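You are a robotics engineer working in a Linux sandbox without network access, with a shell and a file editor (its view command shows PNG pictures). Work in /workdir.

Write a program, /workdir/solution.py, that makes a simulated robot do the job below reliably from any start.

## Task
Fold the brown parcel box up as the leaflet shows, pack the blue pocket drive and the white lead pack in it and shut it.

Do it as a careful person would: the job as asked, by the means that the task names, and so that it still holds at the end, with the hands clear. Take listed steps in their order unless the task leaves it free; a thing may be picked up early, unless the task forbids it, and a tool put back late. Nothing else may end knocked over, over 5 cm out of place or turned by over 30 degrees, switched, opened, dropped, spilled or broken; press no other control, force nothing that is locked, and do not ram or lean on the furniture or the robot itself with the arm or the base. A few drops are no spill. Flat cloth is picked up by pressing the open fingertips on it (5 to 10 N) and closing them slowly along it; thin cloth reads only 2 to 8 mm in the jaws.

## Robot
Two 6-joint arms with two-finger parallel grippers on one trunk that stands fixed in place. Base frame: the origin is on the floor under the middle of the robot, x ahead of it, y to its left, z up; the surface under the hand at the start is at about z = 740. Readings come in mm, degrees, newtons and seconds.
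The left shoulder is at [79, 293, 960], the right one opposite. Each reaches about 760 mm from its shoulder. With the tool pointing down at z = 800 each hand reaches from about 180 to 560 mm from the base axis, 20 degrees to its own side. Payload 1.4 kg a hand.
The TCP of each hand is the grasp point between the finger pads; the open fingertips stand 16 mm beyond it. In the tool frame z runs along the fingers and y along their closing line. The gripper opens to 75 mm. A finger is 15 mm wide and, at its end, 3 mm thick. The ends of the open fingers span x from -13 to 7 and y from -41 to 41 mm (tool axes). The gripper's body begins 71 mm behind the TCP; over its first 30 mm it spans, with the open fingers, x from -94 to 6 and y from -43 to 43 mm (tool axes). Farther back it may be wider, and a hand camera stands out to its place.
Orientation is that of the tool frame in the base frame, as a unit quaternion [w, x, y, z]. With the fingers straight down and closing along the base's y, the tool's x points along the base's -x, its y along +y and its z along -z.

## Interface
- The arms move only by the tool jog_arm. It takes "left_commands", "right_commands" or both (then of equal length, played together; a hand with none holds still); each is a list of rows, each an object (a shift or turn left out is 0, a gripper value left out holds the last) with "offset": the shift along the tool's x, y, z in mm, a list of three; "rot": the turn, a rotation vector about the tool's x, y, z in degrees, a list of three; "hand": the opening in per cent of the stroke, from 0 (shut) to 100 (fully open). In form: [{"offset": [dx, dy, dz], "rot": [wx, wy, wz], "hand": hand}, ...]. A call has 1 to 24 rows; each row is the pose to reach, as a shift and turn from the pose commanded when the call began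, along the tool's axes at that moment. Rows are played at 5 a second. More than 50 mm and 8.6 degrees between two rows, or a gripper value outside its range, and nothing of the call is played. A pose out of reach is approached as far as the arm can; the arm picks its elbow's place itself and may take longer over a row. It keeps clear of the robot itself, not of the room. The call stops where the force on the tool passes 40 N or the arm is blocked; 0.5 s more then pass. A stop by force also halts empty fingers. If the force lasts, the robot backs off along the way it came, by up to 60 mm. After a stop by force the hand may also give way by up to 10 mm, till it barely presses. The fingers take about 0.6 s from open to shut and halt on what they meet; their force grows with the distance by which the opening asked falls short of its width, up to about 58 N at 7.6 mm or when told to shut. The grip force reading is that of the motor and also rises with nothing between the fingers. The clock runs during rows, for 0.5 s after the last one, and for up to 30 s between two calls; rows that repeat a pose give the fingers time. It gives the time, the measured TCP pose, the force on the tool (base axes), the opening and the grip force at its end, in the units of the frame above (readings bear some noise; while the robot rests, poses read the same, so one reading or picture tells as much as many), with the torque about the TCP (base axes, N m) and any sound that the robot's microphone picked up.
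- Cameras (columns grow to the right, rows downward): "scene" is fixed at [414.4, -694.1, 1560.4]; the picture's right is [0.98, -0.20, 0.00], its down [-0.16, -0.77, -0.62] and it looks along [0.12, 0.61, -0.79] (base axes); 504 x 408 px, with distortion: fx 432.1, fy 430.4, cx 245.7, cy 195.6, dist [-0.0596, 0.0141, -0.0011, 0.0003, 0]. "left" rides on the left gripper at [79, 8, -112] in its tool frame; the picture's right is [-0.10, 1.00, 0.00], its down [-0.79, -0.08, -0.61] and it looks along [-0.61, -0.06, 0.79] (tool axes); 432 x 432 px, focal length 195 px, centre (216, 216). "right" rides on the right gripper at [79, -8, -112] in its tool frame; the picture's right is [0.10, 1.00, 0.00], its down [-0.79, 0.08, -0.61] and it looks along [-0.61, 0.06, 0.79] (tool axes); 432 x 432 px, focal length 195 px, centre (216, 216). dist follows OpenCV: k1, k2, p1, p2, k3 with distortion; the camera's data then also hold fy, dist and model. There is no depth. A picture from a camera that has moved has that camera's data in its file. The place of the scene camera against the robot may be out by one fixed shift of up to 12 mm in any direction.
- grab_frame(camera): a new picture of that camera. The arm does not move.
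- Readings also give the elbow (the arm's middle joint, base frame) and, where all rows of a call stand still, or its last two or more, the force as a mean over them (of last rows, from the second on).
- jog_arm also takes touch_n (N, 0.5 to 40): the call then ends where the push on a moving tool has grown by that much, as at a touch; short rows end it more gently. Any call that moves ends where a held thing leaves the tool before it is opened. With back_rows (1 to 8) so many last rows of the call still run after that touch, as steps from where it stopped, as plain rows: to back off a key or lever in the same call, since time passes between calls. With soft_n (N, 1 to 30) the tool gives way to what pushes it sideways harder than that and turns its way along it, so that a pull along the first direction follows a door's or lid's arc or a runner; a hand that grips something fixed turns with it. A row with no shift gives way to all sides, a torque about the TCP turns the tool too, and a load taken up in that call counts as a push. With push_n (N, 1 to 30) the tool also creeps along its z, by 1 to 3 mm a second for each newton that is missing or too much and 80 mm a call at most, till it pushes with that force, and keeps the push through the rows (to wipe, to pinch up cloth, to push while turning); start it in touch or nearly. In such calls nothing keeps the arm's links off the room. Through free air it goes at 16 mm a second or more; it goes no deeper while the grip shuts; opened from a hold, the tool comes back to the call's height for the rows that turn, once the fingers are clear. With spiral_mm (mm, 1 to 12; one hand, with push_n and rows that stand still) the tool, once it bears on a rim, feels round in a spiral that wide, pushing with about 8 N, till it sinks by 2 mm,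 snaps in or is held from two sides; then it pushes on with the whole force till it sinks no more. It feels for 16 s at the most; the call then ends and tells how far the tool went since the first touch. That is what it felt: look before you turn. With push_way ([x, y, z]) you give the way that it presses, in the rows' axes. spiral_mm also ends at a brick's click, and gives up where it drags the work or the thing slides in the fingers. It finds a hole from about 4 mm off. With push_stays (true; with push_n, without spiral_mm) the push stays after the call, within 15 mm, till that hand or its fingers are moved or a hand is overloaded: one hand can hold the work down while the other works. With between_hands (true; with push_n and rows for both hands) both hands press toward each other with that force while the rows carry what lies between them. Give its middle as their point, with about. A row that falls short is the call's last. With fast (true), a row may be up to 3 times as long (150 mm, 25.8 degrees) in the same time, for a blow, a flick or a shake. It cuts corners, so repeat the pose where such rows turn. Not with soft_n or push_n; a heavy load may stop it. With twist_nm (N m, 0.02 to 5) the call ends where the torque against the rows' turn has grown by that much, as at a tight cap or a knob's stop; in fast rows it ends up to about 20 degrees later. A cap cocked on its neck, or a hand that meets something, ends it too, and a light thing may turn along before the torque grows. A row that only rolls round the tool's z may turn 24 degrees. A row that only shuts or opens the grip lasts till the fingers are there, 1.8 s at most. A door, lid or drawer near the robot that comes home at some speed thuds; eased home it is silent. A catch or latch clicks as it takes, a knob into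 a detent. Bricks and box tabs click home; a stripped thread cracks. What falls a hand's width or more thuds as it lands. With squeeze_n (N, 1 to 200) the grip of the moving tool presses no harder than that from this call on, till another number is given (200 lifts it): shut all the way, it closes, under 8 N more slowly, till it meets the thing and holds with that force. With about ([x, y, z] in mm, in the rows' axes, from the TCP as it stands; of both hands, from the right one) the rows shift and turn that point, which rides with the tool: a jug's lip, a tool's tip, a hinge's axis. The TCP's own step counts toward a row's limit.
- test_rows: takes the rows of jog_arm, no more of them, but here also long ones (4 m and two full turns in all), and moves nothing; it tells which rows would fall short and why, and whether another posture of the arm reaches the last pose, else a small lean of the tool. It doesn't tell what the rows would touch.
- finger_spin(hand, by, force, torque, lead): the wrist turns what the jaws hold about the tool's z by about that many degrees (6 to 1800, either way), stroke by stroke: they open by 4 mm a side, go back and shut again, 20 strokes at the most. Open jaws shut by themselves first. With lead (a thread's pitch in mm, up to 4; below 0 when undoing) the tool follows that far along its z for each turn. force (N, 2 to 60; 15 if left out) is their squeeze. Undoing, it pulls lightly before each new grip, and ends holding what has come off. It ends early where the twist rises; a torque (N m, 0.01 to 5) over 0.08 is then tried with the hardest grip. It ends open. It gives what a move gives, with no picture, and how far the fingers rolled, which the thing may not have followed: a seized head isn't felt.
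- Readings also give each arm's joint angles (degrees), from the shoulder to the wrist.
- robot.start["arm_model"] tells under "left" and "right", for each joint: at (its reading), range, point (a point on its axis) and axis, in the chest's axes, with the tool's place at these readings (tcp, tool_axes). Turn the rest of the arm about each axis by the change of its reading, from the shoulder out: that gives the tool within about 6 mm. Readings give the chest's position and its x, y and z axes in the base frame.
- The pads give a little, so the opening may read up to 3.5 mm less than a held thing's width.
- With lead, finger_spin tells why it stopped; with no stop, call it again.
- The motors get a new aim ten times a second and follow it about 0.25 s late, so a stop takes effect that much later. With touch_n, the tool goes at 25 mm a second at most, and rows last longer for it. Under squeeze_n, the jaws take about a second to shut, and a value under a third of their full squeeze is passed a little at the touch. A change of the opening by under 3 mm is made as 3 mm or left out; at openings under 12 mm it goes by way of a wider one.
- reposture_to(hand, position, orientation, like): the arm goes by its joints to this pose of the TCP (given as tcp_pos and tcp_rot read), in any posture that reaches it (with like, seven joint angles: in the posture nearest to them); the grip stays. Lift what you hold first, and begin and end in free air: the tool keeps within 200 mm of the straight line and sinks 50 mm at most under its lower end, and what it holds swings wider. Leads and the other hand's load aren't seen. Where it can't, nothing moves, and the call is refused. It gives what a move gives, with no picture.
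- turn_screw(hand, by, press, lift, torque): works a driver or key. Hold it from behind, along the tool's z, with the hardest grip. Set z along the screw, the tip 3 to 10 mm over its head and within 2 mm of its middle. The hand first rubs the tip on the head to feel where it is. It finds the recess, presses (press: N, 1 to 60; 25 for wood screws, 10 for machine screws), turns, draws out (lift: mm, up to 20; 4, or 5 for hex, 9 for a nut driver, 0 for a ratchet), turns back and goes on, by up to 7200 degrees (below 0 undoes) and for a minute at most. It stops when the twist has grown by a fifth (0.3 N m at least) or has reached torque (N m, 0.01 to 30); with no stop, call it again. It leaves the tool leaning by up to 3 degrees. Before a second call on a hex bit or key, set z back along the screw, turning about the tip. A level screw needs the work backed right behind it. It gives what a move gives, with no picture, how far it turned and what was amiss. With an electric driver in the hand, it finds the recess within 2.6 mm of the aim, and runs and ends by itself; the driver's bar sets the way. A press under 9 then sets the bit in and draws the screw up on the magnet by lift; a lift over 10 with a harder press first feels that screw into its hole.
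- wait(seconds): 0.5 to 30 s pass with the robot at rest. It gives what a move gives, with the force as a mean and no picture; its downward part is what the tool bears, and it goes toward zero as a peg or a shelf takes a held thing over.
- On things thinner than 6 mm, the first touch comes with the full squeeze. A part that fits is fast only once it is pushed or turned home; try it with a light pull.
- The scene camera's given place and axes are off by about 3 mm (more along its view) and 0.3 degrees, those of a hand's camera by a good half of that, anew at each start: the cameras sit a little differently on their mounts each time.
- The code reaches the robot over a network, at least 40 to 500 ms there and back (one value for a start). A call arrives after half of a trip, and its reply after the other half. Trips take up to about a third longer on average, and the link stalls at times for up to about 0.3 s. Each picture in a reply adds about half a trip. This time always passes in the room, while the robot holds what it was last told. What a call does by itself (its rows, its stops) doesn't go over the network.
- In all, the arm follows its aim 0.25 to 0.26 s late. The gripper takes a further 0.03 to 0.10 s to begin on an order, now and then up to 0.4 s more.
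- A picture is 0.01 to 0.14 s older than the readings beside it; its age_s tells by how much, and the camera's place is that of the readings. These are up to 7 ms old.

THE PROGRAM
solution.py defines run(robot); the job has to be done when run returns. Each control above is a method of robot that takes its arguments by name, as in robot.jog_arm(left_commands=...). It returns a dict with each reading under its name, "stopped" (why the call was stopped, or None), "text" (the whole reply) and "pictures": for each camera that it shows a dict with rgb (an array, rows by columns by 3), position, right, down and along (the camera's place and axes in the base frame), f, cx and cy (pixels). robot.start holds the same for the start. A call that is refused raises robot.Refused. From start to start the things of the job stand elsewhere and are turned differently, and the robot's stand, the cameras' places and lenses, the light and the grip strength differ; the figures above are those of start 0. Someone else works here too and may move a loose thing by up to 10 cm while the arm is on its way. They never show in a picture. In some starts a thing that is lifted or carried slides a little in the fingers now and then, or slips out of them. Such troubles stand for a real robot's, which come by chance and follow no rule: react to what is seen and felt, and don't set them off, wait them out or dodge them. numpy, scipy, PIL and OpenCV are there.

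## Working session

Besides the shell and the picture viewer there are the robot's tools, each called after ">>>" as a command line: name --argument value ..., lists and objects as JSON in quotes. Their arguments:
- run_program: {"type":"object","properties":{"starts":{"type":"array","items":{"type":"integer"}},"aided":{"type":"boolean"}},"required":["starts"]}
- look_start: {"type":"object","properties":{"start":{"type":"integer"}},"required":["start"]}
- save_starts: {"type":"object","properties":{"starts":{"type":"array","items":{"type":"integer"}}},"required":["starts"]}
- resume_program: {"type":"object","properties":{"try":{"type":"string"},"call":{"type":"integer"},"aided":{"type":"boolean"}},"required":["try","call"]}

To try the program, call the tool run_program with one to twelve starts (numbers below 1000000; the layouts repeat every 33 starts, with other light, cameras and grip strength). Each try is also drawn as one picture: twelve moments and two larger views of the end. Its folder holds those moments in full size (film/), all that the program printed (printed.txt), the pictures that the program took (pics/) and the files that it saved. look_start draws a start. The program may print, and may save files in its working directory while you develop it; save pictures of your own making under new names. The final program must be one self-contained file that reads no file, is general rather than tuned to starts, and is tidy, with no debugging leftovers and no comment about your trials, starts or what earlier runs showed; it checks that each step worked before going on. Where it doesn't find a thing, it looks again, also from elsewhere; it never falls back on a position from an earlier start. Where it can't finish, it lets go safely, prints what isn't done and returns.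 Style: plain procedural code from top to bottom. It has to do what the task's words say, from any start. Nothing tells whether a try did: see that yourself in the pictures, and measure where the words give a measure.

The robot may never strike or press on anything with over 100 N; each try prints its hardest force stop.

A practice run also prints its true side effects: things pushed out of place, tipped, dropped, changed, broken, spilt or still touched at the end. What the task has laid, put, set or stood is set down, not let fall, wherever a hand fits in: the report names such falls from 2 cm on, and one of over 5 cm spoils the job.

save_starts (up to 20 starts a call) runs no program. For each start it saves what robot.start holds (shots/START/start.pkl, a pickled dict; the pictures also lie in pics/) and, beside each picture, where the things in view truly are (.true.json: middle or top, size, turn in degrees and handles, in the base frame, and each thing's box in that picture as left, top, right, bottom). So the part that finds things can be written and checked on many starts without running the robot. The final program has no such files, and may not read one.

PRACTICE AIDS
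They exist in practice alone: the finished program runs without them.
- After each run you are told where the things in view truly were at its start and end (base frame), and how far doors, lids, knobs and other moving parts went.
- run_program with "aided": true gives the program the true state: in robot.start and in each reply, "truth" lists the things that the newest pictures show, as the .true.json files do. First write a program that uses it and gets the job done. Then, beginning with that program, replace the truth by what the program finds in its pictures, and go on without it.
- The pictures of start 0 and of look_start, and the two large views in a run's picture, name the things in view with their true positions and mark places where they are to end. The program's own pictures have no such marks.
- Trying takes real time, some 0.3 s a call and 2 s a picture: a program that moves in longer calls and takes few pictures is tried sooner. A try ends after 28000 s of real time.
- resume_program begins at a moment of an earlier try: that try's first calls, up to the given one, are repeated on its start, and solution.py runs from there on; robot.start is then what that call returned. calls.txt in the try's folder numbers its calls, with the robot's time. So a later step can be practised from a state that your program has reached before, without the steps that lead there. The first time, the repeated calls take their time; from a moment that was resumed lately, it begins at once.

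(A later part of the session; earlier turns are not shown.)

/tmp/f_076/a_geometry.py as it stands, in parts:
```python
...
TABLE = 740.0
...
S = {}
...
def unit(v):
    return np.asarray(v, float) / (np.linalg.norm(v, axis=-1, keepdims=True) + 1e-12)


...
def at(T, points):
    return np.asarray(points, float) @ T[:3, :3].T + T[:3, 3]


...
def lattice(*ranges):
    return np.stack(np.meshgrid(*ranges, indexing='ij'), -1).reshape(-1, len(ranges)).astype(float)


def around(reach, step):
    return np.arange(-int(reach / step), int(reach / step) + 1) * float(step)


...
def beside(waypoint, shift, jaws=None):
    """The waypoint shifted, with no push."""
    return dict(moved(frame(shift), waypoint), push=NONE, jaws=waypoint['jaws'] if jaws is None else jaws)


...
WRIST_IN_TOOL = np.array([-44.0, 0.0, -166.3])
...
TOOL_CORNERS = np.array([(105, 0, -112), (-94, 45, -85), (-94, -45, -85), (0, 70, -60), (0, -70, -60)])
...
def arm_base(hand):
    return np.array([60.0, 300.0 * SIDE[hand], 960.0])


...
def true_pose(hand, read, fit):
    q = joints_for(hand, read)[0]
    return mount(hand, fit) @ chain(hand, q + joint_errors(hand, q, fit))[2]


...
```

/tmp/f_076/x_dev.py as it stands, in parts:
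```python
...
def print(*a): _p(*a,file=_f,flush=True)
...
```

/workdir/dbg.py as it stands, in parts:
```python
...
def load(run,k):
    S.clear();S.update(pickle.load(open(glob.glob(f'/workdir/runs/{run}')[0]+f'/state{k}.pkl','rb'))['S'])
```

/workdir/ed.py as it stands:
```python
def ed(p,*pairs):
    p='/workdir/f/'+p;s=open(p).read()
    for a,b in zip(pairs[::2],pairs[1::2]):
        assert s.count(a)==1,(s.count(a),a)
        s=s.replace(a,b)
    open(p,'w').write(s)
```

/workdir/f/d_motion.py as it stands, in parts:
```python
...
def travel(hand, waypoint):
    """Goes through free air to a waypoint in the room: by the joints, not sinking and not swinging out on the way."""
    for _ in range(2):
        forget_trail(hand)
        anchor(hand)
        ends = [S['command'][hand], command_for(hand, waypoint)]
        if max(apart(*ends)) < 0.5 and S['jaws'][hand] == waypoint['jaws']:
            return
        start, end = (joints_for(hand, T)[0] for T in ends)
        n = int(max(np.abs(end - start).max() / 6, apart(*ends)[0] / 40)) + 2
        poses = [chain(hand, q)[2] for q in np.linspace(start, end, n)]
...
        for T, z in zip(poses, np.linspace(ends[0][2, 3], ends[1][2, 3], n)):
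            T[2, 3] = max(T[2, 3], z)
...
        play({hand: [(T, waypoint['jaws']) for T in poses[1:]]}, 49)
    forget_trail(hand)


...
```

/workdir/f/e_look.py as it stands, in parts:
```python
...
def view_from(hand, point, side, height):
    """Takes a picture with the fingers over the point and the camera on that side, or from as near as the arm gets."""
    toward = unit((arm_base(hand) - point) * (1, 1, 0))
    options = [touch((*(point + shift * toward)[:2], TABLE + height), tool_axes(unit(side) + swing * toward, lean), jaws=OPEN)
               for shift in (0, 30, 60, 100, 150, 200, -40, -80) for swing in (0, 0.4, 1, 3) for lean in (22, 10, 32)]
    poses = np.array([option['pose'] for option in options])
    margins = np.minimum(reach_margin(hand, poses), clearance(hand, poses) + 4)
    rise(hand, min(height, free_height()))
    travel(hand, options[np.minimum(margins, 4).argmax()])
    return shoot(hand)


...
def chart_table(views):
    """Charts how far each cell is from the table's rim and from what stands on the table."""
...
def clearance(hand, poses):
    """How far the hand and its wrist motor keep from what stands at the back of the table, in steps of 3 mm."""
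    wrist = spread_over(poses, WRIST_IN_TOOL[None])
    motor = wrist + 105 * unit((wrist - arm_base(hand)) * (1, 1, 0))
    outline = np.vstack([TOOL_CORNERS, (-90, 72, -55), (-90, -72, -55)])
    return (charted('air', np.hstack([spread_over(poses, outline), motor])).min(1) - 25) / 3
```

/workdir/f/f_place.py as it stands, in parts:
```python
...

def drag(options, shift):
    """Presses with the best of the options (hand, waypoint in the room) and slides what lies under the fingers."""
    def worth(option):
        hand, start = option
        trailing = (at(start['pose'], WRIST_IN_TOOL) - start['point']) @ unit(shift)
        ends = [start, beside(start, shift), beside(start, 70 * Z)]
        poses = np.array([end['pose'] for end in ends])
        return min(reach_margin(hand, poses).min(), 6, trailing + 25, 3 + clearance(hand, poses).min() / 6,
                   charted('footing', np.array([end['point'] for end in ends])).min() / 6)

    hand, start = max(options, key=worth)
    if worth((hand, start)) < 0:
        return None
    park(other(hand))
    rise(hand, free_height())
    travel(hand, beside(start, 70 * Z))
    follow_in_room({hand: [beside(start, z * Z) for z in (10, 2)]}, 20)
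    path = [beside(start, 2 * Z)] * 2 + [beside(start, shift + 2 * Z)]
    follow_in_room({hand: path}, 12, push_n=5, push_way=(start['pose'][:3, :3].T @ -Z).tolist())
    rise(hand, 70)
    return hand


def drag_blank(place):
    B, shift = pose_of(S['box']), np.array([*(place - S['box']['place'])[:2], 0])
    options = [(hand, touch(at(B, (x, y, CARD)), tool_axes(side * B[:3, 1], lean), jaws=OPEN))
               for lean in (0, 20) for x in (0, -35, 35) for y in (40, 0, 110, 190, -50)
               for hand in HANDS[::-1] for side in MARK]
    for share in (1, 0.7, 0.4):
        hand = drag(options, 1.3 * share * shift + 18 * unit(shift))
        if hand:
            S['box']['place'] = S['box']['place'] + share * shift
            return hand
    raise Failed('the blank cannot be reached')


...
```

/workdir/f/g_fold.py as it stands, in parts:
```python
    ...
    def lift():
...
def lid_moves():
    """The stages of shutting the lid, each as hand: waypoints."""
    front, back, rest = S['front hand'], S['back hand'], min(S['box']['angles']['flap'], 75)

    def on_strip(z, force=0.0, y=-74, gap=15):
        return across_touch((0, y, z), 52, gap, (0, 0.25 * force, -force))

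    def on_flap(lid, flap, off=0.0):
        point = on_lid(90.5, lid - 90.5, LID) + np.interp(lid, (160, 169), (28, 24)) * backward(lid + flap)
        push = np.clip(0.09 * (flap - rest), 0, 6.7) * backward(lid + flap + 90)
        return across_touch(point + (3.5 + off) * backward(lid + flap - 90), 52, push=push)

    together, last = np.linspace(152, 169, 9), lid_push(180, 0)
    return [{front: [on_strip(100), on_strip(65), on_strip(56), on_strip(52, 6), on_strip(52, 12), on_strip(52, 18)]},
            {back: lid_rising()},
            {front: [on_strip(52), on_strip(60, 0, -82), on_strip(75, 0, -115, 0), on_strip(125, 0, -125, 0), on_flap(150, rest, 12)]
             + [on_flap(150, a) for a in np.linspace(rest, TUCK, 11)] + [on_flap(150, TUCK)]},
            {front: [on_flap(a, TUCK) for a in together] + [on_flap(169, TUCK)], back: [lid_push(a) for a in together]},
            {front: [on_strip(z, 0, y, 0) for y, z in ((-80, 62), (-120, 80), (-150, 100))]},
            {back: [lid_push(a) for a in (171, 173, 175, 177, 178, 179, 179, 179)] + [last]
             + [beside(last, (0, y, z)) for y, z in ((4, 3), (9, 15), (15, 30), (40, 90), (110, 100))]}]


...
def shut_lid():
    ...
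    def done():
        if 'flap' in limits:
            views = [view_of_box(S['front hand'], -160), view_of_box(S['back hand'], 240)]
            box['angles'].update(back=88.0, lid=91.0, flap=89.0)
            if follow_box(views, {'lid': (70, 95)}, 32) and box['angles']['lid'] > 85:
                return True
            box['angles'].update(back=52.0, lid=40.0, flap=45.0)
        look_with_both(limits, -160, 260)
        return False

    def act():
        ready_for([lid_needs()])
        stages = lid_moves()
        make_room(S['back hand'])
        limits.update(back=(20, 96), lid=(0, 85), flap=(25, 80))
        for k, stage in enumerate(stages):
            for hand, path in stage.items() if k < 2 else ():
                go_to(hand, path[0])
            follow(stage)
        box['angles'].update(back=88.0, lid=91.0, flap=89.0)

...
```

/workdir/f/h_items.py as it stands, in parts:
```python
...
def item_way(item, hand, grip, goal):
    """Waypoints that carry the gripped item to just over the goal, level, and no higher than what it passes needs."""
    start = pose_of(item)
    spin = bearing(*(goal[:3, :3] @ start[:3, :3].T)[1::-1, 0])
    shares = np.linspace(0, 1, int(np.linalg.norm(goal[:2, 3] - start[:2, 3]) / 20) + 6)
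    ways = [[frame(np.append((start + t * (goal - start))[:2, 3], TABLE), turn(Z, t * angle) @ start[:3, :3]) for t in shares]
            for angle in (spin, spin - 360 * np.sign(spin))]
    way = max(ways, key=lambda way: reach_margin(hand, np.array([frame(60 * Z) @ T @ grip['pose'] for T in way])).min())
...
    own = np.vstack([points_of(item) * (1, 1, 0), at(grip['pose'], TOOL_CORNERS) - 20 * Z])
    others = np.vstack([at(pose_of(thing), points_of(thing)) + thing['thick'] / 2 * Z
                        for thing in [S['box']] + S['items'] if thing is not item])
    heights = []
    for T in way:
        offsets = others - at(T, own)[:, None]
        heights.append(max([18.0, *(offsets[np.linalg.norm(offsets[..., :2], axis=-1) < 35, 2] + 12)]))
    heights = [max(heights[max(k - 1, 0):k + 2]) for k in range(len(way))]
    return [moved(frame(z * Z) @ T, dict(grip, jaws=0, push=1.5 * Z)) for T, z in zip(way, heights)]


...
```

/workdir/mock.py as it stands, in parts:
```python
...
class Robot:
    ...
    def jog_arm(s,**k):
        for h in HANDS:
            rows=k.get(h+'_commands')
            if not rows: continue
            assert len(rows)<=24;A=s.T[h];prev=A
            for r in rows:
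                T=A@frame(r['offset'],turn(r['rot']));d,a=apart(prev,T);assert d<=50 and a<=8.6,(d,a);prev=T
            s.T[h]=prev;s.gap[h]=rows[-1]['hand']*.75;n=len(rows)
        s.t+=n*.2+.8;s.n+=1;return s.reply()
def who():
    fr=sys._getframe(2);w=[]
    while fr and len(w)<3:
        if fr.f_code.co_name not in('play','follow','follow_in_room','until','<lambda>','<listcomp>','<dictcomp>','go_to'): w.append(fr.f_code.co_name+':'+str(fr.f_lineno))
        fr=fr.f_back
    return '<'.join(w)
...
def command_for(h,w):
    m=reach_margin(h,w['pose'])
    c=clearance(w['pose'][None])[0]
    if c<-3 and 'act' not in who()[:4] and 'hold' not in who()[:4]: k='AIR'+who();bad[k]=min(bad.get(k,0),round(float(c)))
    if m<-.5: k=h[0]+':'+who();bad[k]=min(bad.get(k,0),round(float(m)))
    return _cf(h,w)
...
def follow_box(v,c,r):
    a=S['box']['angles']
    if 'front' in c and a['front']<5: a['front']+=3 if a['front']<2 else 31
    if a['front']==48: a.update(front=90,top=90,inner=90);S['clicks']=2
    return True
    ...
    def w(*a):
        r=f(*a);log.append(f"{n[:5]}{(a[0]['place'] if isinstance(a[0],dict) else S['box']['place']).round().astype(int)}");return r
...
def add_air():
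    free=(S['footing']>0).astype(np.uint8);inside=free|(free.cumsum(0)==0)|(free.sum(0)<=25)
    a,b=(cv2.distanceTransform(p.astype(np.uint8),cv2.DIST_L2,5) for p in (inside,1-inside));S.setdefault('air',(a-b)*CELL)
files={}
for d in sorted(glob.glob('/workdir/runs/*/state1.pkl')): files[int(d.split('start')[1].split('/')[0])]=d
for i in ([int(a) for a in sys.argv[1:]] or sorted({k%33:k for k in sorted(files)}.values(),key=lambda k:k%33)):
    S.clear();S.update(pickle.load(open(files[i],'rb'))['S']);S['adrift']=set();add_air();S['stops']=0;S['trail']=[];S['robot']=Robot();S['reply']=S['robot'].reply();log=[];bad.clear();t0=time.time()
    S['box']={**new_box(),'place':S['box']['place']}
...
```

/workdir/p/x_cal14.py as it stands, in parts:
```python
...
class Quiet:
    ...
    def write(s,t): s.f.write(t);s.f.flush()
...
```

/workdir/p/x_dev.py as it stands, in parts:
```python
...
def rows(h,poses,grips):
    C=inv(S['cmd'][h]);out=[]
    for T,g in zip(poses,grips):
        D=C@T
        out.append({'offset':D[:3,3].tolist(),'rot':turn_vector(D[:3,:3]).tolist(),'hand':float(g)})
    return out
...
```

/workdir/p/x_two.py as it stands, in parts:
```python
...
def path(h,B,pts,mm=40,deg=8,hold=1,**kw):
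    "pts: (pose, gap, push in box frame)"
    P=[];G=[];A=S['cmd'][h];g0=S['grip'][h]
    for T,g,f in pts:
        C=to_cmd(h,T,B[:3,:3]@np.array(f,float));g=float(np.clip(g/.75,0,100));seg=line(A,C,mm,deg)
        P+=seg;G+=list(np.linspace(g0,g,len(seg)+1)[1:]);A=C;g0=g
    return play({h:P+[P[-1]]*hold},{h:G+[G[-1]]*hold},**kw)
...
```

```bash
cd /workdir && python3 - <<'E'
from ed import ed
ed('g_fold.py','''             + [beside(last, (0, y, z)) for y, z in ((4, 3), (9, 15), (15, 30), (40, 90), (110, 100))]}]
''','''             + [beside(last, (0, y, z)) for y, z in ((4, 3), (9, 15), (15, 30), (40, 90), (110, 100))]},
            {front: [on_strip(z, force, -55, 0) for z, force in ((100, 0), (70, 0), (58, 0), (54, 1), (52, 2), (52, 3), (52, 3))]
             + [on_strip(z, 0, y, 0) for y, z in ((-56, 60), (-120, 100))]}]
''',
'''            if follow_box(views, {'lid': (70, 95)}, 32) and box['angles']['lid'] > 85:
                return True
''','''            if follow_box(views, {'lid': (70, 95)}, 32) and box['angles']['lid'] > 78:
                return box['angles']['lid'] > 87
''',
'''        stages = lid_moves()
        make_room''','''        stages = lid_moves()[-1 if box['angles']['lid'] > 78 else 0:]
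        make_room''',
'''"""The stages of shutting the lid, each as hand: waypoints."""''','''"""The stages of shutting the lid, each as hand: waypoints. The front hand holds the box down and lets go as the
    back hand brings the lid over, bends the flap in, and at last pats the lid home."""''')
s=open('mock.py').read()
s=s.replace("c=clearance(w['pose'][None])[0]","c=clearance(h,w['pose'][None])[0]")
s=s.replace("S['adrift']=set();add_air();","S['adrift']=set();add_air();rechart(files[i].split('/')[-2]);")
s=s.replace("files={}","""BIN=[None]
def rechart(r):
    global top_view
    BIN[0]=None
    if not os.path.exists(f'/tmp/tv/{r}.pkl'): return
    T=pickle.load(open(f'/tmp/tv/{r}.pkl','rb'));top_view=lambda v,c:T.max(0);chart_table([])
    for c in pickle.load(open(f'runs/{r}/calls.pkl','rb')):
        if 'ring binder' in c['P']:
            x,y=c['P']['ring binder'][:2].round()
            if x%10==8: x,y=x+3,y-85
            BIN[0]=np.array([x-143,y-40])+pickle.load(open(f'runs/{r}/state1.pkl','rb'))['off'][:2];return
def binder_gap(h,T):
    T=true_pose(h,T,S['fit'][h]);w=at(T,WRIST_IN_TOOL)
    P=np.vstack([at(T,np.vstack([TOOL_CORNERS,(-90,72,-55),(-90,-72,-55),(0,41,16),(0,-41,16)])),w+110*unit((w-arm_base(h))*(1,1,0))])
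    d=np.column_stack([BIN[0][0]-P[:,0],BIN[0][1]-P[:,1],P[:,2]-TABLE-330])
    return np.where(d.max(1)>0,np.linalg.norm(np.maximum(d,0),axis=1),d.max(1)).min()
files={}""")
s=s.replace("assert d<=50 and a<=8.6,(d,a);prev=T","""assert d<=50 and a<=8.6,(d,a);prev=T
                if h=='left' and BIN[0] is not None and binder_gap(h,T)<12: kk='BIN'+who();bad[kk]=min(bad.get(kk,99),round(binder_gap(h,T)))""")
s=s.replace("if c<-3 and","if c<-6 and")
open('mock.py','w').write(s)
E
(python3 mock.py 54 63 60 > /tmp/m1.txt 2>&1 &  python3 mock.py 59 47 62 > /tmp/m2.txt 2>&1; wait); cat /tmp/m1.txt /tmp/m2.txt
```

```text
54 |1 move_[440 210 45] pull_[472 105 75] move_[290 210 45] home[388 -84 180] |2 |3 carry[388 -84 180] |4 |5 |6 |7 move_[425 -88 0] move_[353 -88 0] |8 {'BINcall:5<travel:104<view_from:23': -7, 'AIRtravel:94<act:179<fold_ear:190': -13, 'AIRrise:128<view_from:22<view_of_box:138': -14, 'AIRtravel:94<act:182<fold_ear:190': -7, 'AIRtravel:94<act:97<fold_alone:105': -16, 'AIRbear_down:69<act:99<fold_alone:105': -16} t 1026 pics 74 cpu 12
63 |1 move_[425 210 15] move_[545 105 15] home[364 -84 180] |2 drag_[330 -148 172] carry[372 -108 174] carry[348 -120 174] |3 carry[396 -96 174] carry[356 -84 180] |4 carry[372 -84 180] |5 carry[356 -84 174] |6 |7 move_[392 -92 -6] move_[321 -84 -6] |8 {'BINcall:5<travel:104<park:140': 6, 'AIRtravel:94<act:97<fold_alone:105': -19, 'AIRbear_down:69<act:99<fold_alone:105': -19, 'AIRrise:128<view_from:22<view_of_box:138': -18, 'AIRtravel:94<carry_box:135<w:55': -7, 'AIRcarry_box:136<w:55<ready_for:158': -7, 'AIRcarry_box:137<w:55<ready_for:158': -7, 'AIRcarry_box:138<w:55<ready_for:158': -15, 'AIRcarry_box:140<w:55<ready_for:158': -15, 'AIRtravel:94<act:179<fold_ear:190': -18, 'AIRtravel:94<act:182<fold_ear:190': -18} t 1111 pics 78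 cpu 33
60 |1 home[388 -96 186] |2 drag_[386 -136 173] carry[348 -120 174] |3 carry[388 -96 186] |4 |5 carry[380 -96 180] |6 |7 move_[417 -100 0] pull_[510 144 25] move_[345 -100 0] |8 carry[388 -84 174]  t 1053 pics 76 cpu 19
59 |1 move_[515 150 60] home[388 -84 180] |2 carry[348 -120 174] |3 carry[388 -84 180] |4 |5 |6 |7 move_[425 -88 0] pull_[506 88 5] move_[353 -88 0] |8 carry[388 -84 174] {'AIRtravel:94<act:97<fold_alone:105': -18, 'AIRbear_down:69<act:99<fold_alone:105': -18, 'AIRrise:128<view_from:22<view_of_box:138': -14} t 1054 pics 75 cpu 18
47 |1 home[388 -84 180] |2 drag_[394 -88 190] carry[364 -96 180] |3 |4 |5 |6 |7 carry[356 -60 180] move_[393 -64 0] move_[321 -64 0] |8  t 1051 pics 72 cpu 14
62 |1 home[388 -132 180] |2 drag_[410 -160 208] carry[388 -156 186] |3 |4 carry[372 -144 180] |5 |6 |7 move_[409 -148 0] move_[337 -148 0] |8 carry[380 -96 174]  t 1012 pics 73 cpu 17
```

```bash
cd /workdir && python3 - <<'E'
from ed import ed
ed('d_motion.py','''        wanted = min(clearance(hand, np.array(ends)).min(), 5)
        for T, z in zip(poses, np.linspace(ends[0][2, 3], ends[1][2, 3], n)):
            T[2, 3] = max(T[2, 3], z)
            T[0, 3] -= 3 * max(wanted - clearance(hand, T[None])[0], 0)
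''','''        first, last = clearance(hand, np.array(ends))
        for k, T in enumerate(poses):
            T[2, 3] = max(T[2, 3], np.interp(k, (0, n - 1), (ends[0][2, 3], ends[1][2, 3])))
            T[0, 3] -= 3 * max(min(first + 4 * k, last + 4 * (n - 1 - k), 5) - clearance(hand, T[None])[0], 0)
''')
s=open('mock.py').read()
s=s.replace("bad[kk]=min(bad.get(kk,99),round(binder_gap(h,T)))","bad[kk]=min(bad.get(kk,99),round(binder_gap(h,T)));V and print(log[-1],kk,rows.index(r),len(rows),T[:3,3],T[:3,0]*10,binder_gap(h,T),clearance(h,T[None]))")
s=s.replace("if c<-6 and","if V=='air' and c<-6 and")
open('mock.py','w').write(s)
E
(V=1 python3 mock.py 54  > /tmp/m1.txt 2>&1 &  V=1 python3 mock.py 63 > /tmp/m2.txt 2>&1; wait); cat /tmp/m1.txt /tmp/m2.txt
```

```text
move_[440 210  45] BINcall:5<travel:104<view_from:23 4 11 [487. 147. 872.] [-5.  8. -4.] 10.570476332124258 [2.]
move_[440 210  45] BINcall:5<travel:104<view_from:23 5 11 [512. 132. 871.] [-4.  8. -5.] 0.22761981464338987 [-1.]
move_[440 210  45] BINcall:5<travel:104<view_from:23 8 11 [538.  87. 866.] [-3.  8. -5.] -4.795182967245637 [-2.]
move_[440 210  45] BINcall:5<travel:104<view_from:23 9 11 [569.  72. 863.] [-3.  8. -5.] 9.568500356313649 [2.]
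move_[440 210  45] BINcall:5<travel:104<view_from:23 9 11 [569.  72. 863.] [-3.  8. -5.] 9.568500356313649 [2.]
54 |1 move_[440 210 45] pull_[472 105 75] move_[290 210 45] home[388 -84 180] |2 |3 carry[388 -84 180] |4 |5 |6 |7 move_[425 -88 0] move_[353 -88 0] |8 {'BINcall:5<travel:104<view_from:23': -5} t 1026 pics 74 cpu 13
|2 BINcall:5<travel:104<park:140 0 12 [523. 140. 881.] [-2.  9. -3.] 10.330353008229622 [2.]
|2 BINcall:5<travel:104<park:140 2 12 [493. 205. 905.] [-3.  9. -2.] 6.204500551893034 [0.]
63 |1 move_[425 210 15] move_[545 105 15] home[364 -84 180] |2 drag_[330 -148 172] carry[372 -108 174] carry[348 -120 174] |3 carry[396 -96 174] carry[356 -84 180] |4 carry[372 -84 180] |5 carry[356 -84 174] |6 |7 move_[392 -92 -6] move_[321 -84 -6] |8 {'BINcall:5<travel:104<park:140': 6} t 1111 pics 78 cpu 31
```

```bash
cd /workdir && python3 - <<'E'
from ed import ed
ed('d_motion.py','''            T[0, 3] -= 3 * max(min(first + 4 * k, last + 4 * (n - 1 - k), 5) - clearance(hand, T[None])[0], 0)
''','''            T[:3, 3] += sidestep(hand, T, min(first + 4 * k, last + 4 * (n - 1 - k), 4))
''')
ed('e_look.py','''motor])).min(1) - 25) / 3''','''motor])).min(1) - 32) / 3


def sidestep(hand, T, wanted):
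    """The least shift, back or sideways, that gives the hand that clearance."""
    shifts = lattice(range(0, -100, -6), around(90, 6), [0])
    poses = np.tile(T, (len(shifts), 1, 1))
    poses[:, :3, 3] += shifts
    return shifts[(np.linalg.norm(shifts, axis=1) + 12 * np.maximum(wanted - clearance(hand, poses), 0)).argmin()]''',
'clearance(hand, poses) + 4','clearance(hand, poses) + 3')
ed('h_items.py','''    for T, room in zip(way, clearance(hand, np.array(way) @ grip['pose'])):
        T[0, 3] += 3 * min(room - min(clearance(hand, np.array([start, goal]) @ grip['pose']).min(), 3), 0)
''','''    first, last = clearance(hand, np.array([start, goal]) @ grip['pose'])
    for k, T in enumerate(way):
        T[:3, 3] += sidestep(hand, T @ grip['pose'], min(first + 2 * k, last + 2 * (len(way) - 1 - k), 3))
''','drag(options, shift):','drag(options, shift, 2):')
ed('f_place.py','def drag(options, shift):','def drag(options, shift, leeway):','3 + clearance(hand, poses).min() / 6','(clearance(hand, poses).min() + leeway) / 6','18 * unit(shift))','18 * unit(shift), 24)')
E
sed -n 60,85p f/f_place.py
(python3 mock.py 54 60 47 35 37 42 43 44 45 46 48 50 51 52 53 55 > /tmp/m1.txt 2>&1 &  python3 mock.py 63 59 62 33 34 38 39 41 49 56 57 58 61 64 65 > /tmp/m2.txt 2>&1; wait); cat /tmp/m1.txt /tmp/m2.txt
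```

```text
            break
    S['home'] = places[best]


def drag(options, shift, leeway):
    """Presses with the best of the options (hand, waypoint in the room) and slides what lies under the fingers."""
    def worth(option):
        hand, start = option
        trailing = (at(start['pose'], WRIST_IN_TOOL) - start['point']) @ unit(shift)
        ends = [start, beside(start, shift), beside(start, 70 * Z)]
        poses = np.array([end['pose'] for end in ends])
        return min(reach_margin(hand, poses).min(), 6, trailing + 25, (clearance(hand, poses).min() + leeway) / 6,
                   charted('footing', np.array([end['point'] for end in ends])).min() / 6)

    hand, start = max(options, key=worth)
    if worth((hand, start)) < 0:
        return None
    park(other(hand))
    rise(hand, free_height())
    travel(hand, beside(start, 70 * Z))
    follow_in_room({hand: [beside(start, z * Z) for z in (10, 2)]}, 20)
    path = [beside(start, 2 * Z)] * 2 + [beside(start, shift + 2 * Z)]
    follow_in_room({hand: path}, 12, push_n=5, push_way=(start['pose'][:3, :3].T @ -Z).tolist())
    rise(hand, 70)
    return hand

54 |1 move_[440 210 45] pull_[472 105 75] move_[290 210 45] home[388 -84 180] |2 |3 carry[388 -84 180] |4 |5 |6 |7 move_[425 -88 0] move_[353 -88 0] |8  t 1027 pics 74 cpu 13
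60 |1 home[388 -96 186] |2 drag_[386 -136 173] carry[348 -120 174] |3 carry[388 -96 186] |4 |5 carry[380 -96 180] |6 |7 move_[417 -100 0] pull_[510 144 25] move_[345 -100 0] |8 carry[388 -84 174]  t 1057 pics 76 cpu 19
47 |1 home[388 -84 180] |2 drag_[394 -88 190] carry[364 -96 180] |3 |4 |5 |6 |7 carry[356 -60 180] move_[393 -64 0] move_[321 -64 0] |8  t 1051 pics 72 cpu 15
35 |1 home[388 -84 180] |2 carry[356 -84 180] carry[372 -108 168] carry[356 -96 162] |3 carry[388 -84 180] |4 |5 carry[380 -84 174] |6 |7 move_[416 -92 -6] move_[345 -84 -6] |8  t 1071 pics 74 cpu 31
37 |1 home[388 -84 180] |2 |3 carry[388 -84 180] |4 |5 |6 |7 move_[425 -88 0] move_[353 -88 0] |8  t 1000 pics 70 cpu 9
42 |1 home[388 -84 180] |2 |3 carry[388 -84 180] |4 |5 |6 |7 move_[425 -88 0] pull_[408 242 65] move_[353 -88 0] |8 carry[388 -84 174]  t 1021 pics 73 cpu 10
43 |1 home[380 -96 180] |2 |3 carry[380 -96 180] |4 |5 |6 |7 move_[417 -100 0] move_[345 -100 0] |8 carry[380 -96 174]  t 979 pics 71 cpu 9
44 |1 home[388 -120 180] |2 drag_[402 -136 169] |3 carry[388 -120 180] |4 |5 |6 |7 move_[425 -124 0] pull_[535 187 140] move_[353 -124 0] |8 carry[388 -96 174]  t 1035 pics 74 cpu 10
45 |1 move_[440 195 60] home[396 -84 180] |2 drag_[370 -100 180] carry[388 -108 180] carry[364 -96 174] carry[380 -120 162] |3 carry[396 -84 180] |4 |5 |6 |7 move_[433 -88 0] pull_[473 249 140] move_[361 -88 0] |8 carry[396 -84 174]  t 1094 pics 78 cpu 28
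46 |1 home[388 -84 180] |2 drag_[402 -100 150] |3 carry[388 -84 180] |4 |5 |6 |7 move_[425 -88 0] move_[353 -88 0] |8  t 985 pics 71 cpu 8
48 |1 home[388 -84 180] |2 drag_[410 -100 128] |3 carry[388 -84 180] |4 |5 carry[380 -84 174] |6 |7 move_[416 -92 -6] move_[345 -84 -6] |8  t 1009 pics 72 cpu 13
50 |1 home[388 -84 180] |2 drag_[386 -112 204] carry[380 -132 186] |3 |4 carry[388 -84 180] |5 |6 |7 move_[425 -88 0] move_[353 -88 0] |8  t 1011 pics 72 cpu 16
51 |1 move_[320 210 60] home[388 -84 180] |2 drag_[370 -112 179] carry[348 -96 174] |3 carry[388 -84 180] |4 |5 |6 |7 move_[425 -88 0] move_[353 -88 0] |8  t 1022 pics 73 cpu 18
52 |1 home[388 -84 180] |2 drag_[370 -64 153] |3 carry[388 -84 180] |4 |5 |6 |7 move_[425 -88 0] move_[353 -88 0] |8 carry[388 -84 174]  t 1022 pics 72 cpu 10
53 |1 move_[260 375 15] move_[455 375 105] home[372 96 180] |2 drag_[322 80 190] carry[372 96 174] carry[348 96 180] |3 carry[380 96 180] |4 |5 carry[372 96 174] |6 carry[372 0 186] |7 move_[409 0 6] move_[338 -8 6] |8  t 1136 pics 77 cpu 32
55 |1 home[436 -24 180] |2 drag_[402 -172 210] carry[452 -144 138] carry[444 -156 138] carry[396 48 204] carry[404 36 216] |3 carry[436 -24 180] |4 |5 carry[492 -84 162] carry[476 -72 162] |6 carry[428 -48 180] |7 pull_[534 142 160] move_[465 -52 0] move_[393 -52 0] |8  t 1200 pics 80 cpu 41
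63 |1 move_[425 210 15] move_[305 210 30] home[364 -84 180] |2 drag_[330 -148 172] carry[372 -108 174] carry[348 -120 174] |3 carry[396 -96 174] carry[356 -84 180] |4 carry[372 -84 180] |5 carry[356 -84 174] |6 |7 move_[392 -92 -6] move_[321 -84 -6] |8  t 1112 pics 78 cpu 33
59 |1 move_[515 150 60] home[388 -84 180] |2 carry[348 -120 174] |3 carry[388 -84 180] |4 |5 |6 |7 move_[425 -88 0] pull_[506 88 5] move_[353 -88 0] |8 carry[388 -84 174]  t 1055 pics 75 cpu 19
62 |1 home[388 -132 180] |2 drag_[410 -160 208] carry[388 -156 186] |3 |4 carry[372 -144 180] |5 |6 |7 move_[409 -148 0] move_[337 -148 0] |8 carry[380 -96 174]  t 1012 pics 73 cpu 18
33 |1 home[396 -84 180] |2 drag_[386 -112 167] |3 carry[396 -84 180] |4 |5 |6 |7 move_[433 -88 0] pull_[562 145 115] move_[361 -88 0] |8 carry[396 -84 174]  t 1026 pics 74 cpu 11
34 |1 move_[485 285 90] home[444 -12 180] |2 drag_[434 -184 170] carry[460 -168 138] carry[452 -168 138] carry[412 36 222] |3 carry[452 -12 180] |4 |5 carry[500 -72 162] carry[484 -72 162] !m4 !m4 |6 carry[452 -24 186] |7 move_[489 -24 6] pull_[604 96 40] move_[418 -32 6] |8 carry[444 -12 180]  t 1272 pics 81 cpu 44
38 |1 move_[500 195 150] home[396 -84 180] |2 drag_[394 -124 154] |3 carry[396 -84 180] |4 |5 |6 |7 move_[433 -88 0] move_[361 -88 0] |8 carry[396 -84 174]  t 1035 pics 73 cpu 11
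39 |1 move_[380 210 120] home[396 -84 180] |2 drag_[378 -112 171] carry[380 -96 156] |3 carry[396 -84 180] |4 |5 |6 |7 move_[433 -88 0] move_[361 -88 0] |8 carry[396 -84 174]  t 1063 pics 74 cpu 18
41 |1 home[388 -96 0] |2 drag_[378 -112 356] carry[356 -108 354] |3 carry[388 -96 360] |4 |5 carry[380 -108 366] |6 carry[364 -48 348] |7 move_[401 -52 -12] move_[331 -37 -12] |8  t 1083 pics 74 cpu 21
49 |1 move_[545 315 180] home[468 36 180] |2 drag_[458 -220 171] carry[468 -276 222] carry[452 -276 222] carry[452 108 222] !m4 |3 carry[492 36 186] carry[460 36 174] carry[484 36 174] carry[452 36 186] |4 carry[468 36 180] |5 carry[516 -24 168] carry[500 -24 168] !m4 carry[508 -72 162] carry[516 -48 162] !m2 !m2 |6 carry[444 0 186] |7 move_[481 0 6] pull_[569 191 170] pull_[455 215 170] move_[410 -8 -174] |8  t 1483 pics 88 cpu 65
56 |1 home[404 -96 180] |2 drag_[370 -112 172] carry[388 -108 168] carry[372 -120 162] |3 carry[404 -96 180] |4 |5 carry[396 -96 174] |6 |7 move_[432 -104 -6] pull_[475 175 170] move_[361 -96 -6] |8  t 1054 pics 76 cpu 23
57 |1 move_[320 195 180] home[388 -84 180] |2 drag_[402 -88 146] |3 carry[388 -84 180] |4 |5 |6 |7 move_[425 -88 180] move_[353 -88 0] |8  t 1010 pics 72 cpu 11
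58 |1 move_[470 285 165] move_[575 225 15] home[444 -24 180] |2 drag_[410 -112 180] carry[452 -132 144] carry[452 -156 138] carry[420 48 222] |3 carry[444 -24 180] |4 |5 carry[468 -24 168] carry[484 -60 162] |6 carry[452 -48 180] |7 move_[489 -52 0] move_[417 -52 0] |8  t 1255 pics 79 cpu 39
61 |1 home[396 -84 180] |2 drag_[378 -88 203] carry[380 -132 192] |3 carry[396 -84 180] |4 |5 |6 |7 move_[433 -88 0] move_[361 -88 0] |8  t 1014 pics 72 cpu 15
64 |1 home[388 -132 180] |2 drag_[402 -148 213] carry[388 -156 186] |3 |4 carry[388 -120 180] |5 |6 |7 move_[425 -124 180] move_[353 -124 0] |8 carry[388 -96 174]  t 1010 pics 73 cpu 17
65 |1 home[388 -84 180] |2 drag_[378 -88 152] |3 carry[388 -84 180] |4 |5 |6 |7 move_[425 -88 0] move_[353 -88 0] |8 carry[388 -84 174]  t 1020 pics 72 cpu 10
```

```bash
cd /workdir && python3 mk.py extra=e6
```

```text
(no output)
```

>>> run_program --starts '[49,54,63,64,34,36,40,45,41,55,62,53]' --aided true

```text
start 49: the program did not end by itself; ended at 330 s after 137 calls; force stops 0; side effects: none; picture: runs/077_start49/film.png
truly, at the start (base frame, mm): brown parcel box middle [525.0, -115.0, 741.0], turned 171.0 degrees; blue pocket drive middle [685.0, 164.0, 748.0], turned -99.0 degrees; brown parcel box inside top [524.0, -116.0, 743.0], turned 171.0 degrees; white lead pack middle [571.0, 231.0, 750.0], turned 82.0 degrees; brown parcel box right back ear middle [401.0, -202.0, 741.0], turned to 0.0 degrees (shut 90.0, open 0.0); brown parcel box right side middle [417.0, -98.0, 741.0], turned to 0.0 degrees (shut 90.0, open 0.0); brown parcel box right lid wing middle [394.0, -307.0, 741.0], turned to 0.0 degrees (shut 90.0, open 0.0); brown parcel box back wall middle [508.0, -220.0,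 741.0], turned to -0.0 degrees (shut 90.0, open 0.0); brown parcel box right front ear middle [434.0, 9.0, 741.0], turned to -0.0 degrees (shut 90.0, open 0.0); brown parcel box lid middle [492.0, -319.0, 741.0], turned to 0.0 degrees (shut 90.0, open 0.0); brown parcel box front wall middle [541.0, -10.0, 741.0], turned to -0.0 degrees (shut 90.0, open 0.0); brown parcel box wall top middle [546.0, 18.0, 741.0], turned to -0.0 degrees (shut 90.0, open 0.0); brown parcel box left back ear middle [615.0, -236.0, 741.0], turned to 0.0 degrees (shut 90.0, open 0.0); brown parcel box lid flap middle [477.0, -415.0, 741.0], turned to 0.0 degrees (shut 90.0, open 0.0); brown parcel box left side middle [632.0, -132.0, 741.0], turned to 0.0 degrees (shut 90.0, open 0.0); brown parcel box left lid wing middle [589.0, -338.0, 741.0], turned to 0.0 degrees (shut 90.0, open 0.0)
truly, at the end (base frame, mm): brown parcel box middle [441.0, -196.0, 741.0], turned 169.0 degrees; blue pocket drive middle [685.0, 164.0, 748.0], turned -99.0 degrees; brown parcel box inside top [440.0, -198.0, 743.0], turned 169.0 degrees; white lead pack middle [515.0, 331.0, 750.0], turned 75.0 degrees; brown parcel box left back ear middle [511.0, -317.0, 765.0], turned to -1.0 degrees (shut 90.0, open 0.0); brown parcel box back wall middle [421.0, -301.0, 742.0], turned to 0.0 degrees (shut 90.0, open 0.0); brown parcel box left side middle [530.0, -213.0, 765.0], turned to 74.1 degrees (shut 90.0, open 0.0); brown parcel box lid middle [402.0, -400.0, 742.0], turned to -0.0 degrees (shut 90.0, open 0.0); brown parcel box right back ear middle [314.0, -280.0, 742.0], turned to 0.0 degrees (shut 90.0, open 0.0); brown parcel box right side middle [334.0, -176.0, 742.0], turned to 0.0 degrees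 (shut 90.0, open 0.0); brown parcel box left lid wing middle [498.0, -421.0, 742.0], turned to 0.5 degrees (shut 90.0, open 0.0); brown parcel box right lid wing middle [305.0, -384.0, 742.0], turned to 0.7 degrees (shut 90.0, open 0.0); brown parcel box front wall middle [461.0, -92.0, 742.0], turned to 0.0 degrees (shut 90.0, open 0.0); brown parcel box left front ear middle [550.0, -108.0, 765.0], turned to -1.0 degrees (shut 90.0, open 0.0); brown parcel box wall top middle [466.0, -64.0, 742.0], turned to 0.0 degrees (shut 90.0, open 0.0); brown parcel box lid flap middle [384.0, -494.0, 742.0], turned to 0.8 degrees (shut 90.0, open 0.0)
truly, parts that move: brown parcel box right back ear turns from 90 (shut) to 0 (open) degrees: 0 at the start, 0 to 0.1 on the way, 0 at the end; brown parcel box right side turns from 90 (shut) to 0 (open) degrees: 0 at the start, 0 to 0 on the way, 0 at the end; brown parcel box right lid wing turns from 90 (shut) to 0 (open) degrees: 0 at the start, 0 to 0.7 on the way, 0.7 at the end; brown parcel box back wall turns from 90 (shut) to 0 (open) degrees: -0 at the start, -0.1 to 0.1 on the way, 0 at the end; brown parcel box right front ear turns from 90 (shut) to 0 (open) degrees: -0 at the start, -0 to 0.4 on the way, 0.4 at the end; brown parcel box lid turns from 90 (shut) to 0 (open) degrees: 0 at the start, -0.1 to 0.1 on the way, -0 at the end; brown parcel box front wall turns from 90 (shut) to 0 (open) degrees: -0 at the start, -0 to 0.5 on the way, 0 at the end; brown parcel box wall top turns from 90 (shut) to 0 (open) degrees: -0 at the start, -0 to -0 on the way, 0 at the end

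start 54: the program ran to its end; ended at 1112 s after 484 calls; force stops 2, the hardest at 40 N; side effects: none; picture: runs/077_start54/film.png
truly, at the start (base frame, mm): brown parcel box middle [362.0, -195.0, 741.0], turned -169.0 degrees; blue pocket drive middle [573.0, 36.0, 748.0], turned -12.0 degrees; brown parcel box inside top [363.0, -197.0, 743.0], turned -169.0 degrees; white lead pack middle [435.0, 114.0, 750.0], turned 129.0 degrees; brown parcel box back wall middle [383.0, -300.0, 741.0], turned to -0.0 degrees (shut 90.0, open 0.0); brown parcel box right back ear middle [276.0, -320.0, 741.0], turned to 0.0 degrees (shut 90.0, open 0.0); brown parcel box right side middle [256.0, -216.0, 741.0], turned to 0.0 degrees (shut 90.0, open 0.0); brown parcel box lid middle [402.0, -399.0, 741.0], turned to 0.0 degrees (shut 90.0, open 0.0); brown parcel box right lid wing middle [306.0, -421.0, 741.0], turned to 0.0 degrees (shut 90.0, open 0.0); brown parcel box left back ear middle [489.0, -278.0, 741.0], turned to 0.0 degrees (shut 90.0, open 0.0); brown parcel box left side middle [469.0, -174.0, 741.0], turned to 0.0 degrees (shut 90.0, open 0.0); brown parcel box front wall middle [342.0, -91.0, 741.0], turned to -0.0 degrees (shut 90.0, open 0.0); brown parcel box right front ear middle [235.0, -111.0, 741.0], turned to -0.0 degrees (shut 90.0, open 0.0); brown parcel box left lid wing middle [499.0, -383.0, 741.0], turned to 0.0 degrees (shut 90.0, open 0.0); brown parcel box wall top middle [336.0, -64.0, 741.0], turned to -0.0 degrees (shut 90.0, open 0.0); brown parcel box left front ear middle [448.0, -69.0, 741.0], turned to -0.0 degrees (shut 90.0, open 0.0)
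truly, at the end (base frame, mm): brown parcel box back wall middle [379.0, -190.0, 766.0], turned to 87.9 degrees (shut 90.0, open 0.0); brown parcel box lid middle [389.0, -115.0, 789.0], turned to 92.9 degrees (shut 90.0, open 0.0); brown parcel box right lid wing middle [311.0, -102.0, 771.0], turned to 91.2 degrees (shut 90.0, open 0.0); brown parcel box right side middle [306.0, -98.0, 766.0], turned to 89.4 degrees (shut 90.0, open 0.0); brown parcel box left side middle [473.0, -119.0, 766.0], turned to 89.4 degrees (shut 90.0, open 0.0); leaflet middle [672.0, -264.0, 873.0], turned -96.0 degrees; ring binder middle [728.0, 260.0, 899.0], turned -90.0 degrees
truly, parts that move: brown parcel box back wall turns from 90 (shut) to 0 (open) degrees: -0 at the start, -0.7 to 90.6 on the way, 87.9 at the end; brown parcel box right back ear turns from 90 (shut) to 0 (open) degrees: 0 at the start, -1.3 to 167.2 on the way, 91.1 at the end; brown parcel box right side turns from 90 (shut) to 0 (open) degrees: 0 at the start, 0 to 129.8 on the way, 89.4 at the end; brown parcel box lid turns from 90 (shut) to 0 (open) degrees: 0 at the start, -0.2 to 92.9 on the way, 92.9 at the end; brown parcel box right lid wing turns from 90 (shut) to 0 (open) degrees: 0 at the start, 0 to 138 on the way, 91.2 at the end; brown parcel box left back ear turns from 90 (shut) to 0 (open) degrees: 0 at the start, -0.8 to 172 on the way, 91.1 at the end; brown parcel box left side turns from 90 (shut) to 0 (open) degrees: 0 at the start, 0 to 134.3 on the way, 89.4 at the end; brown parcel box front wall turns from 90 (shut) to 0 (open) degrees: -0 at the start, -0 to 93.4 on the way, 89.4 at the end

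start 63: the program did not end by itself; ended at 321 s after 144 calls; force stops 1, the hardest at 40 N; side effects: none; picture: runs/077_start63/film.png
truly, at the start (base frame, mm): brown parcel box middle [364.0, -170.0, 741.0], turned 172.0 degrees; blue pocket drive middle [512.0, 75.0, 748.0], turned -79.0 degrees; brown parcel box inside top [364.0, -172.0, 743.0], turned 172.0 degrees; white lead pack middle [417.0, 129.0, 750.0], turned 95.0 degrees; brown parcel box back wall middle [350.0, -275.0, 741.0], turned to -0.0 degrees (shut 90.0, open 0.0); brown parcel box right back ear middle [242.0, -260.0, 741.0], turned to 0.0 degrees (shut 90.0, open 0.0); brown parcel box right side middle [257.0, -155.0, 741.0], turned to 0.0 degrees (shut 90.0, open 0.0); brown parcel box left back ear middle [457.0, -290.0, 741.0], turned to 0.0 degrees (shut 90.0, open 0.0); brown parcel box left side middle [472.0, -185.0, 741.0], turned to 0.0 degrees (shut 90.0, open 0.0); brown parcel box lid middle [336.0, -375.0, 741.0], turned to 0.0 degrees (shut 90.0, open 0.0); brown parcel box front wall middle [379.0, -65.0, 741.0], turned to -0.0 degrees (shut 90.0, open 0.0); brown parcel box right lid wing middle [238.0, -365.0, 741.0], turned to 0.0 degrees (shut 90.0, open 0.0); brown parcel box right front ear middle [272.0, -48.0, 741.0], turned to -0.0 degrees (shut 90.0, open 0.0); brown parcel box wall top middle [383.0, -37.0, 741.0], turned to -0.0 degrees (shut 90.0, open 0.0); brown parcel box left lid wing middle [433.0, -392.0, 741.0], turned to 0.0 degrees (shut 90.0, open 0.0); brown parcel box left front ear middle [487.0, -78.0, 741.0], turned to -0.0 degrees (shut 90.0, open 0.0)
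truly, at the end (base frame, mm): brown parcel box middle [283.0, -108.0, 741.0], turned 167.0 degrees; blue pocket drive middle [298.0, 214.0, 748.0], turned -60.0 degrees; brown parcel box inside top [282.0, -110.0, 743.0], turned 167.0 degrees; white lead pack middle [420.0, 207.0, 750.0], turned 104.0 degrees; brown parcel box back wall middle [259.0, -212.0, 741.0], turned to -0.0 degrees (shut 90.0, open 0.0); brown parcel box left back ear middle [344.0, -231.0, 766.0], turned to -1.2 degrees (shut 90.0, open 0.0); brown parcel box left side middle [368.0, -128.0, 766.0], turned to 82.1 degrees (shut 90.0, open 0.0); brown parcel box right back ear middle [153.0, -187.0, 742.0], turned to 0.6 degrees (shut 90.0, open 0.0); brown parcel box lid middle [236.0, -310.0, 741.0], turned to 0.0 degrees (shut 90.0, open 0.0); brown parcel box right side middle [177.0, -84.0, 742.0], turned to 0.4 degrees (shut 90.0, open 0.0); brown parcel box left lid wing middle [331.0, -336.0, 742.0], turned to 0.2 degrees (shut 90.0, open 0.0); brown parcel box right lid wing middle [139.0, -291.0, 742.0], turned to 0.3 degrees (shut 90.0, open 0.0); brown parcel box front wall middle [307.0, -5.0, 742.0], turned to 0.2 degrees (shut 90.0, open 0.0); brown parcel box left front ear middle [393.0, -24.0, 766.0], turned to -1.0 degrees (shut 90.0, open 0.0); brown parcel box wall top middle [313.0, 22.0, 742.0], turned to -0.1 degrees (shut 90.0, open 0.0); brown parcel box right front ear middle [201.0, 21.0, 742.0], turned to 0.3 degrees (shut 90.0, open 0.0)
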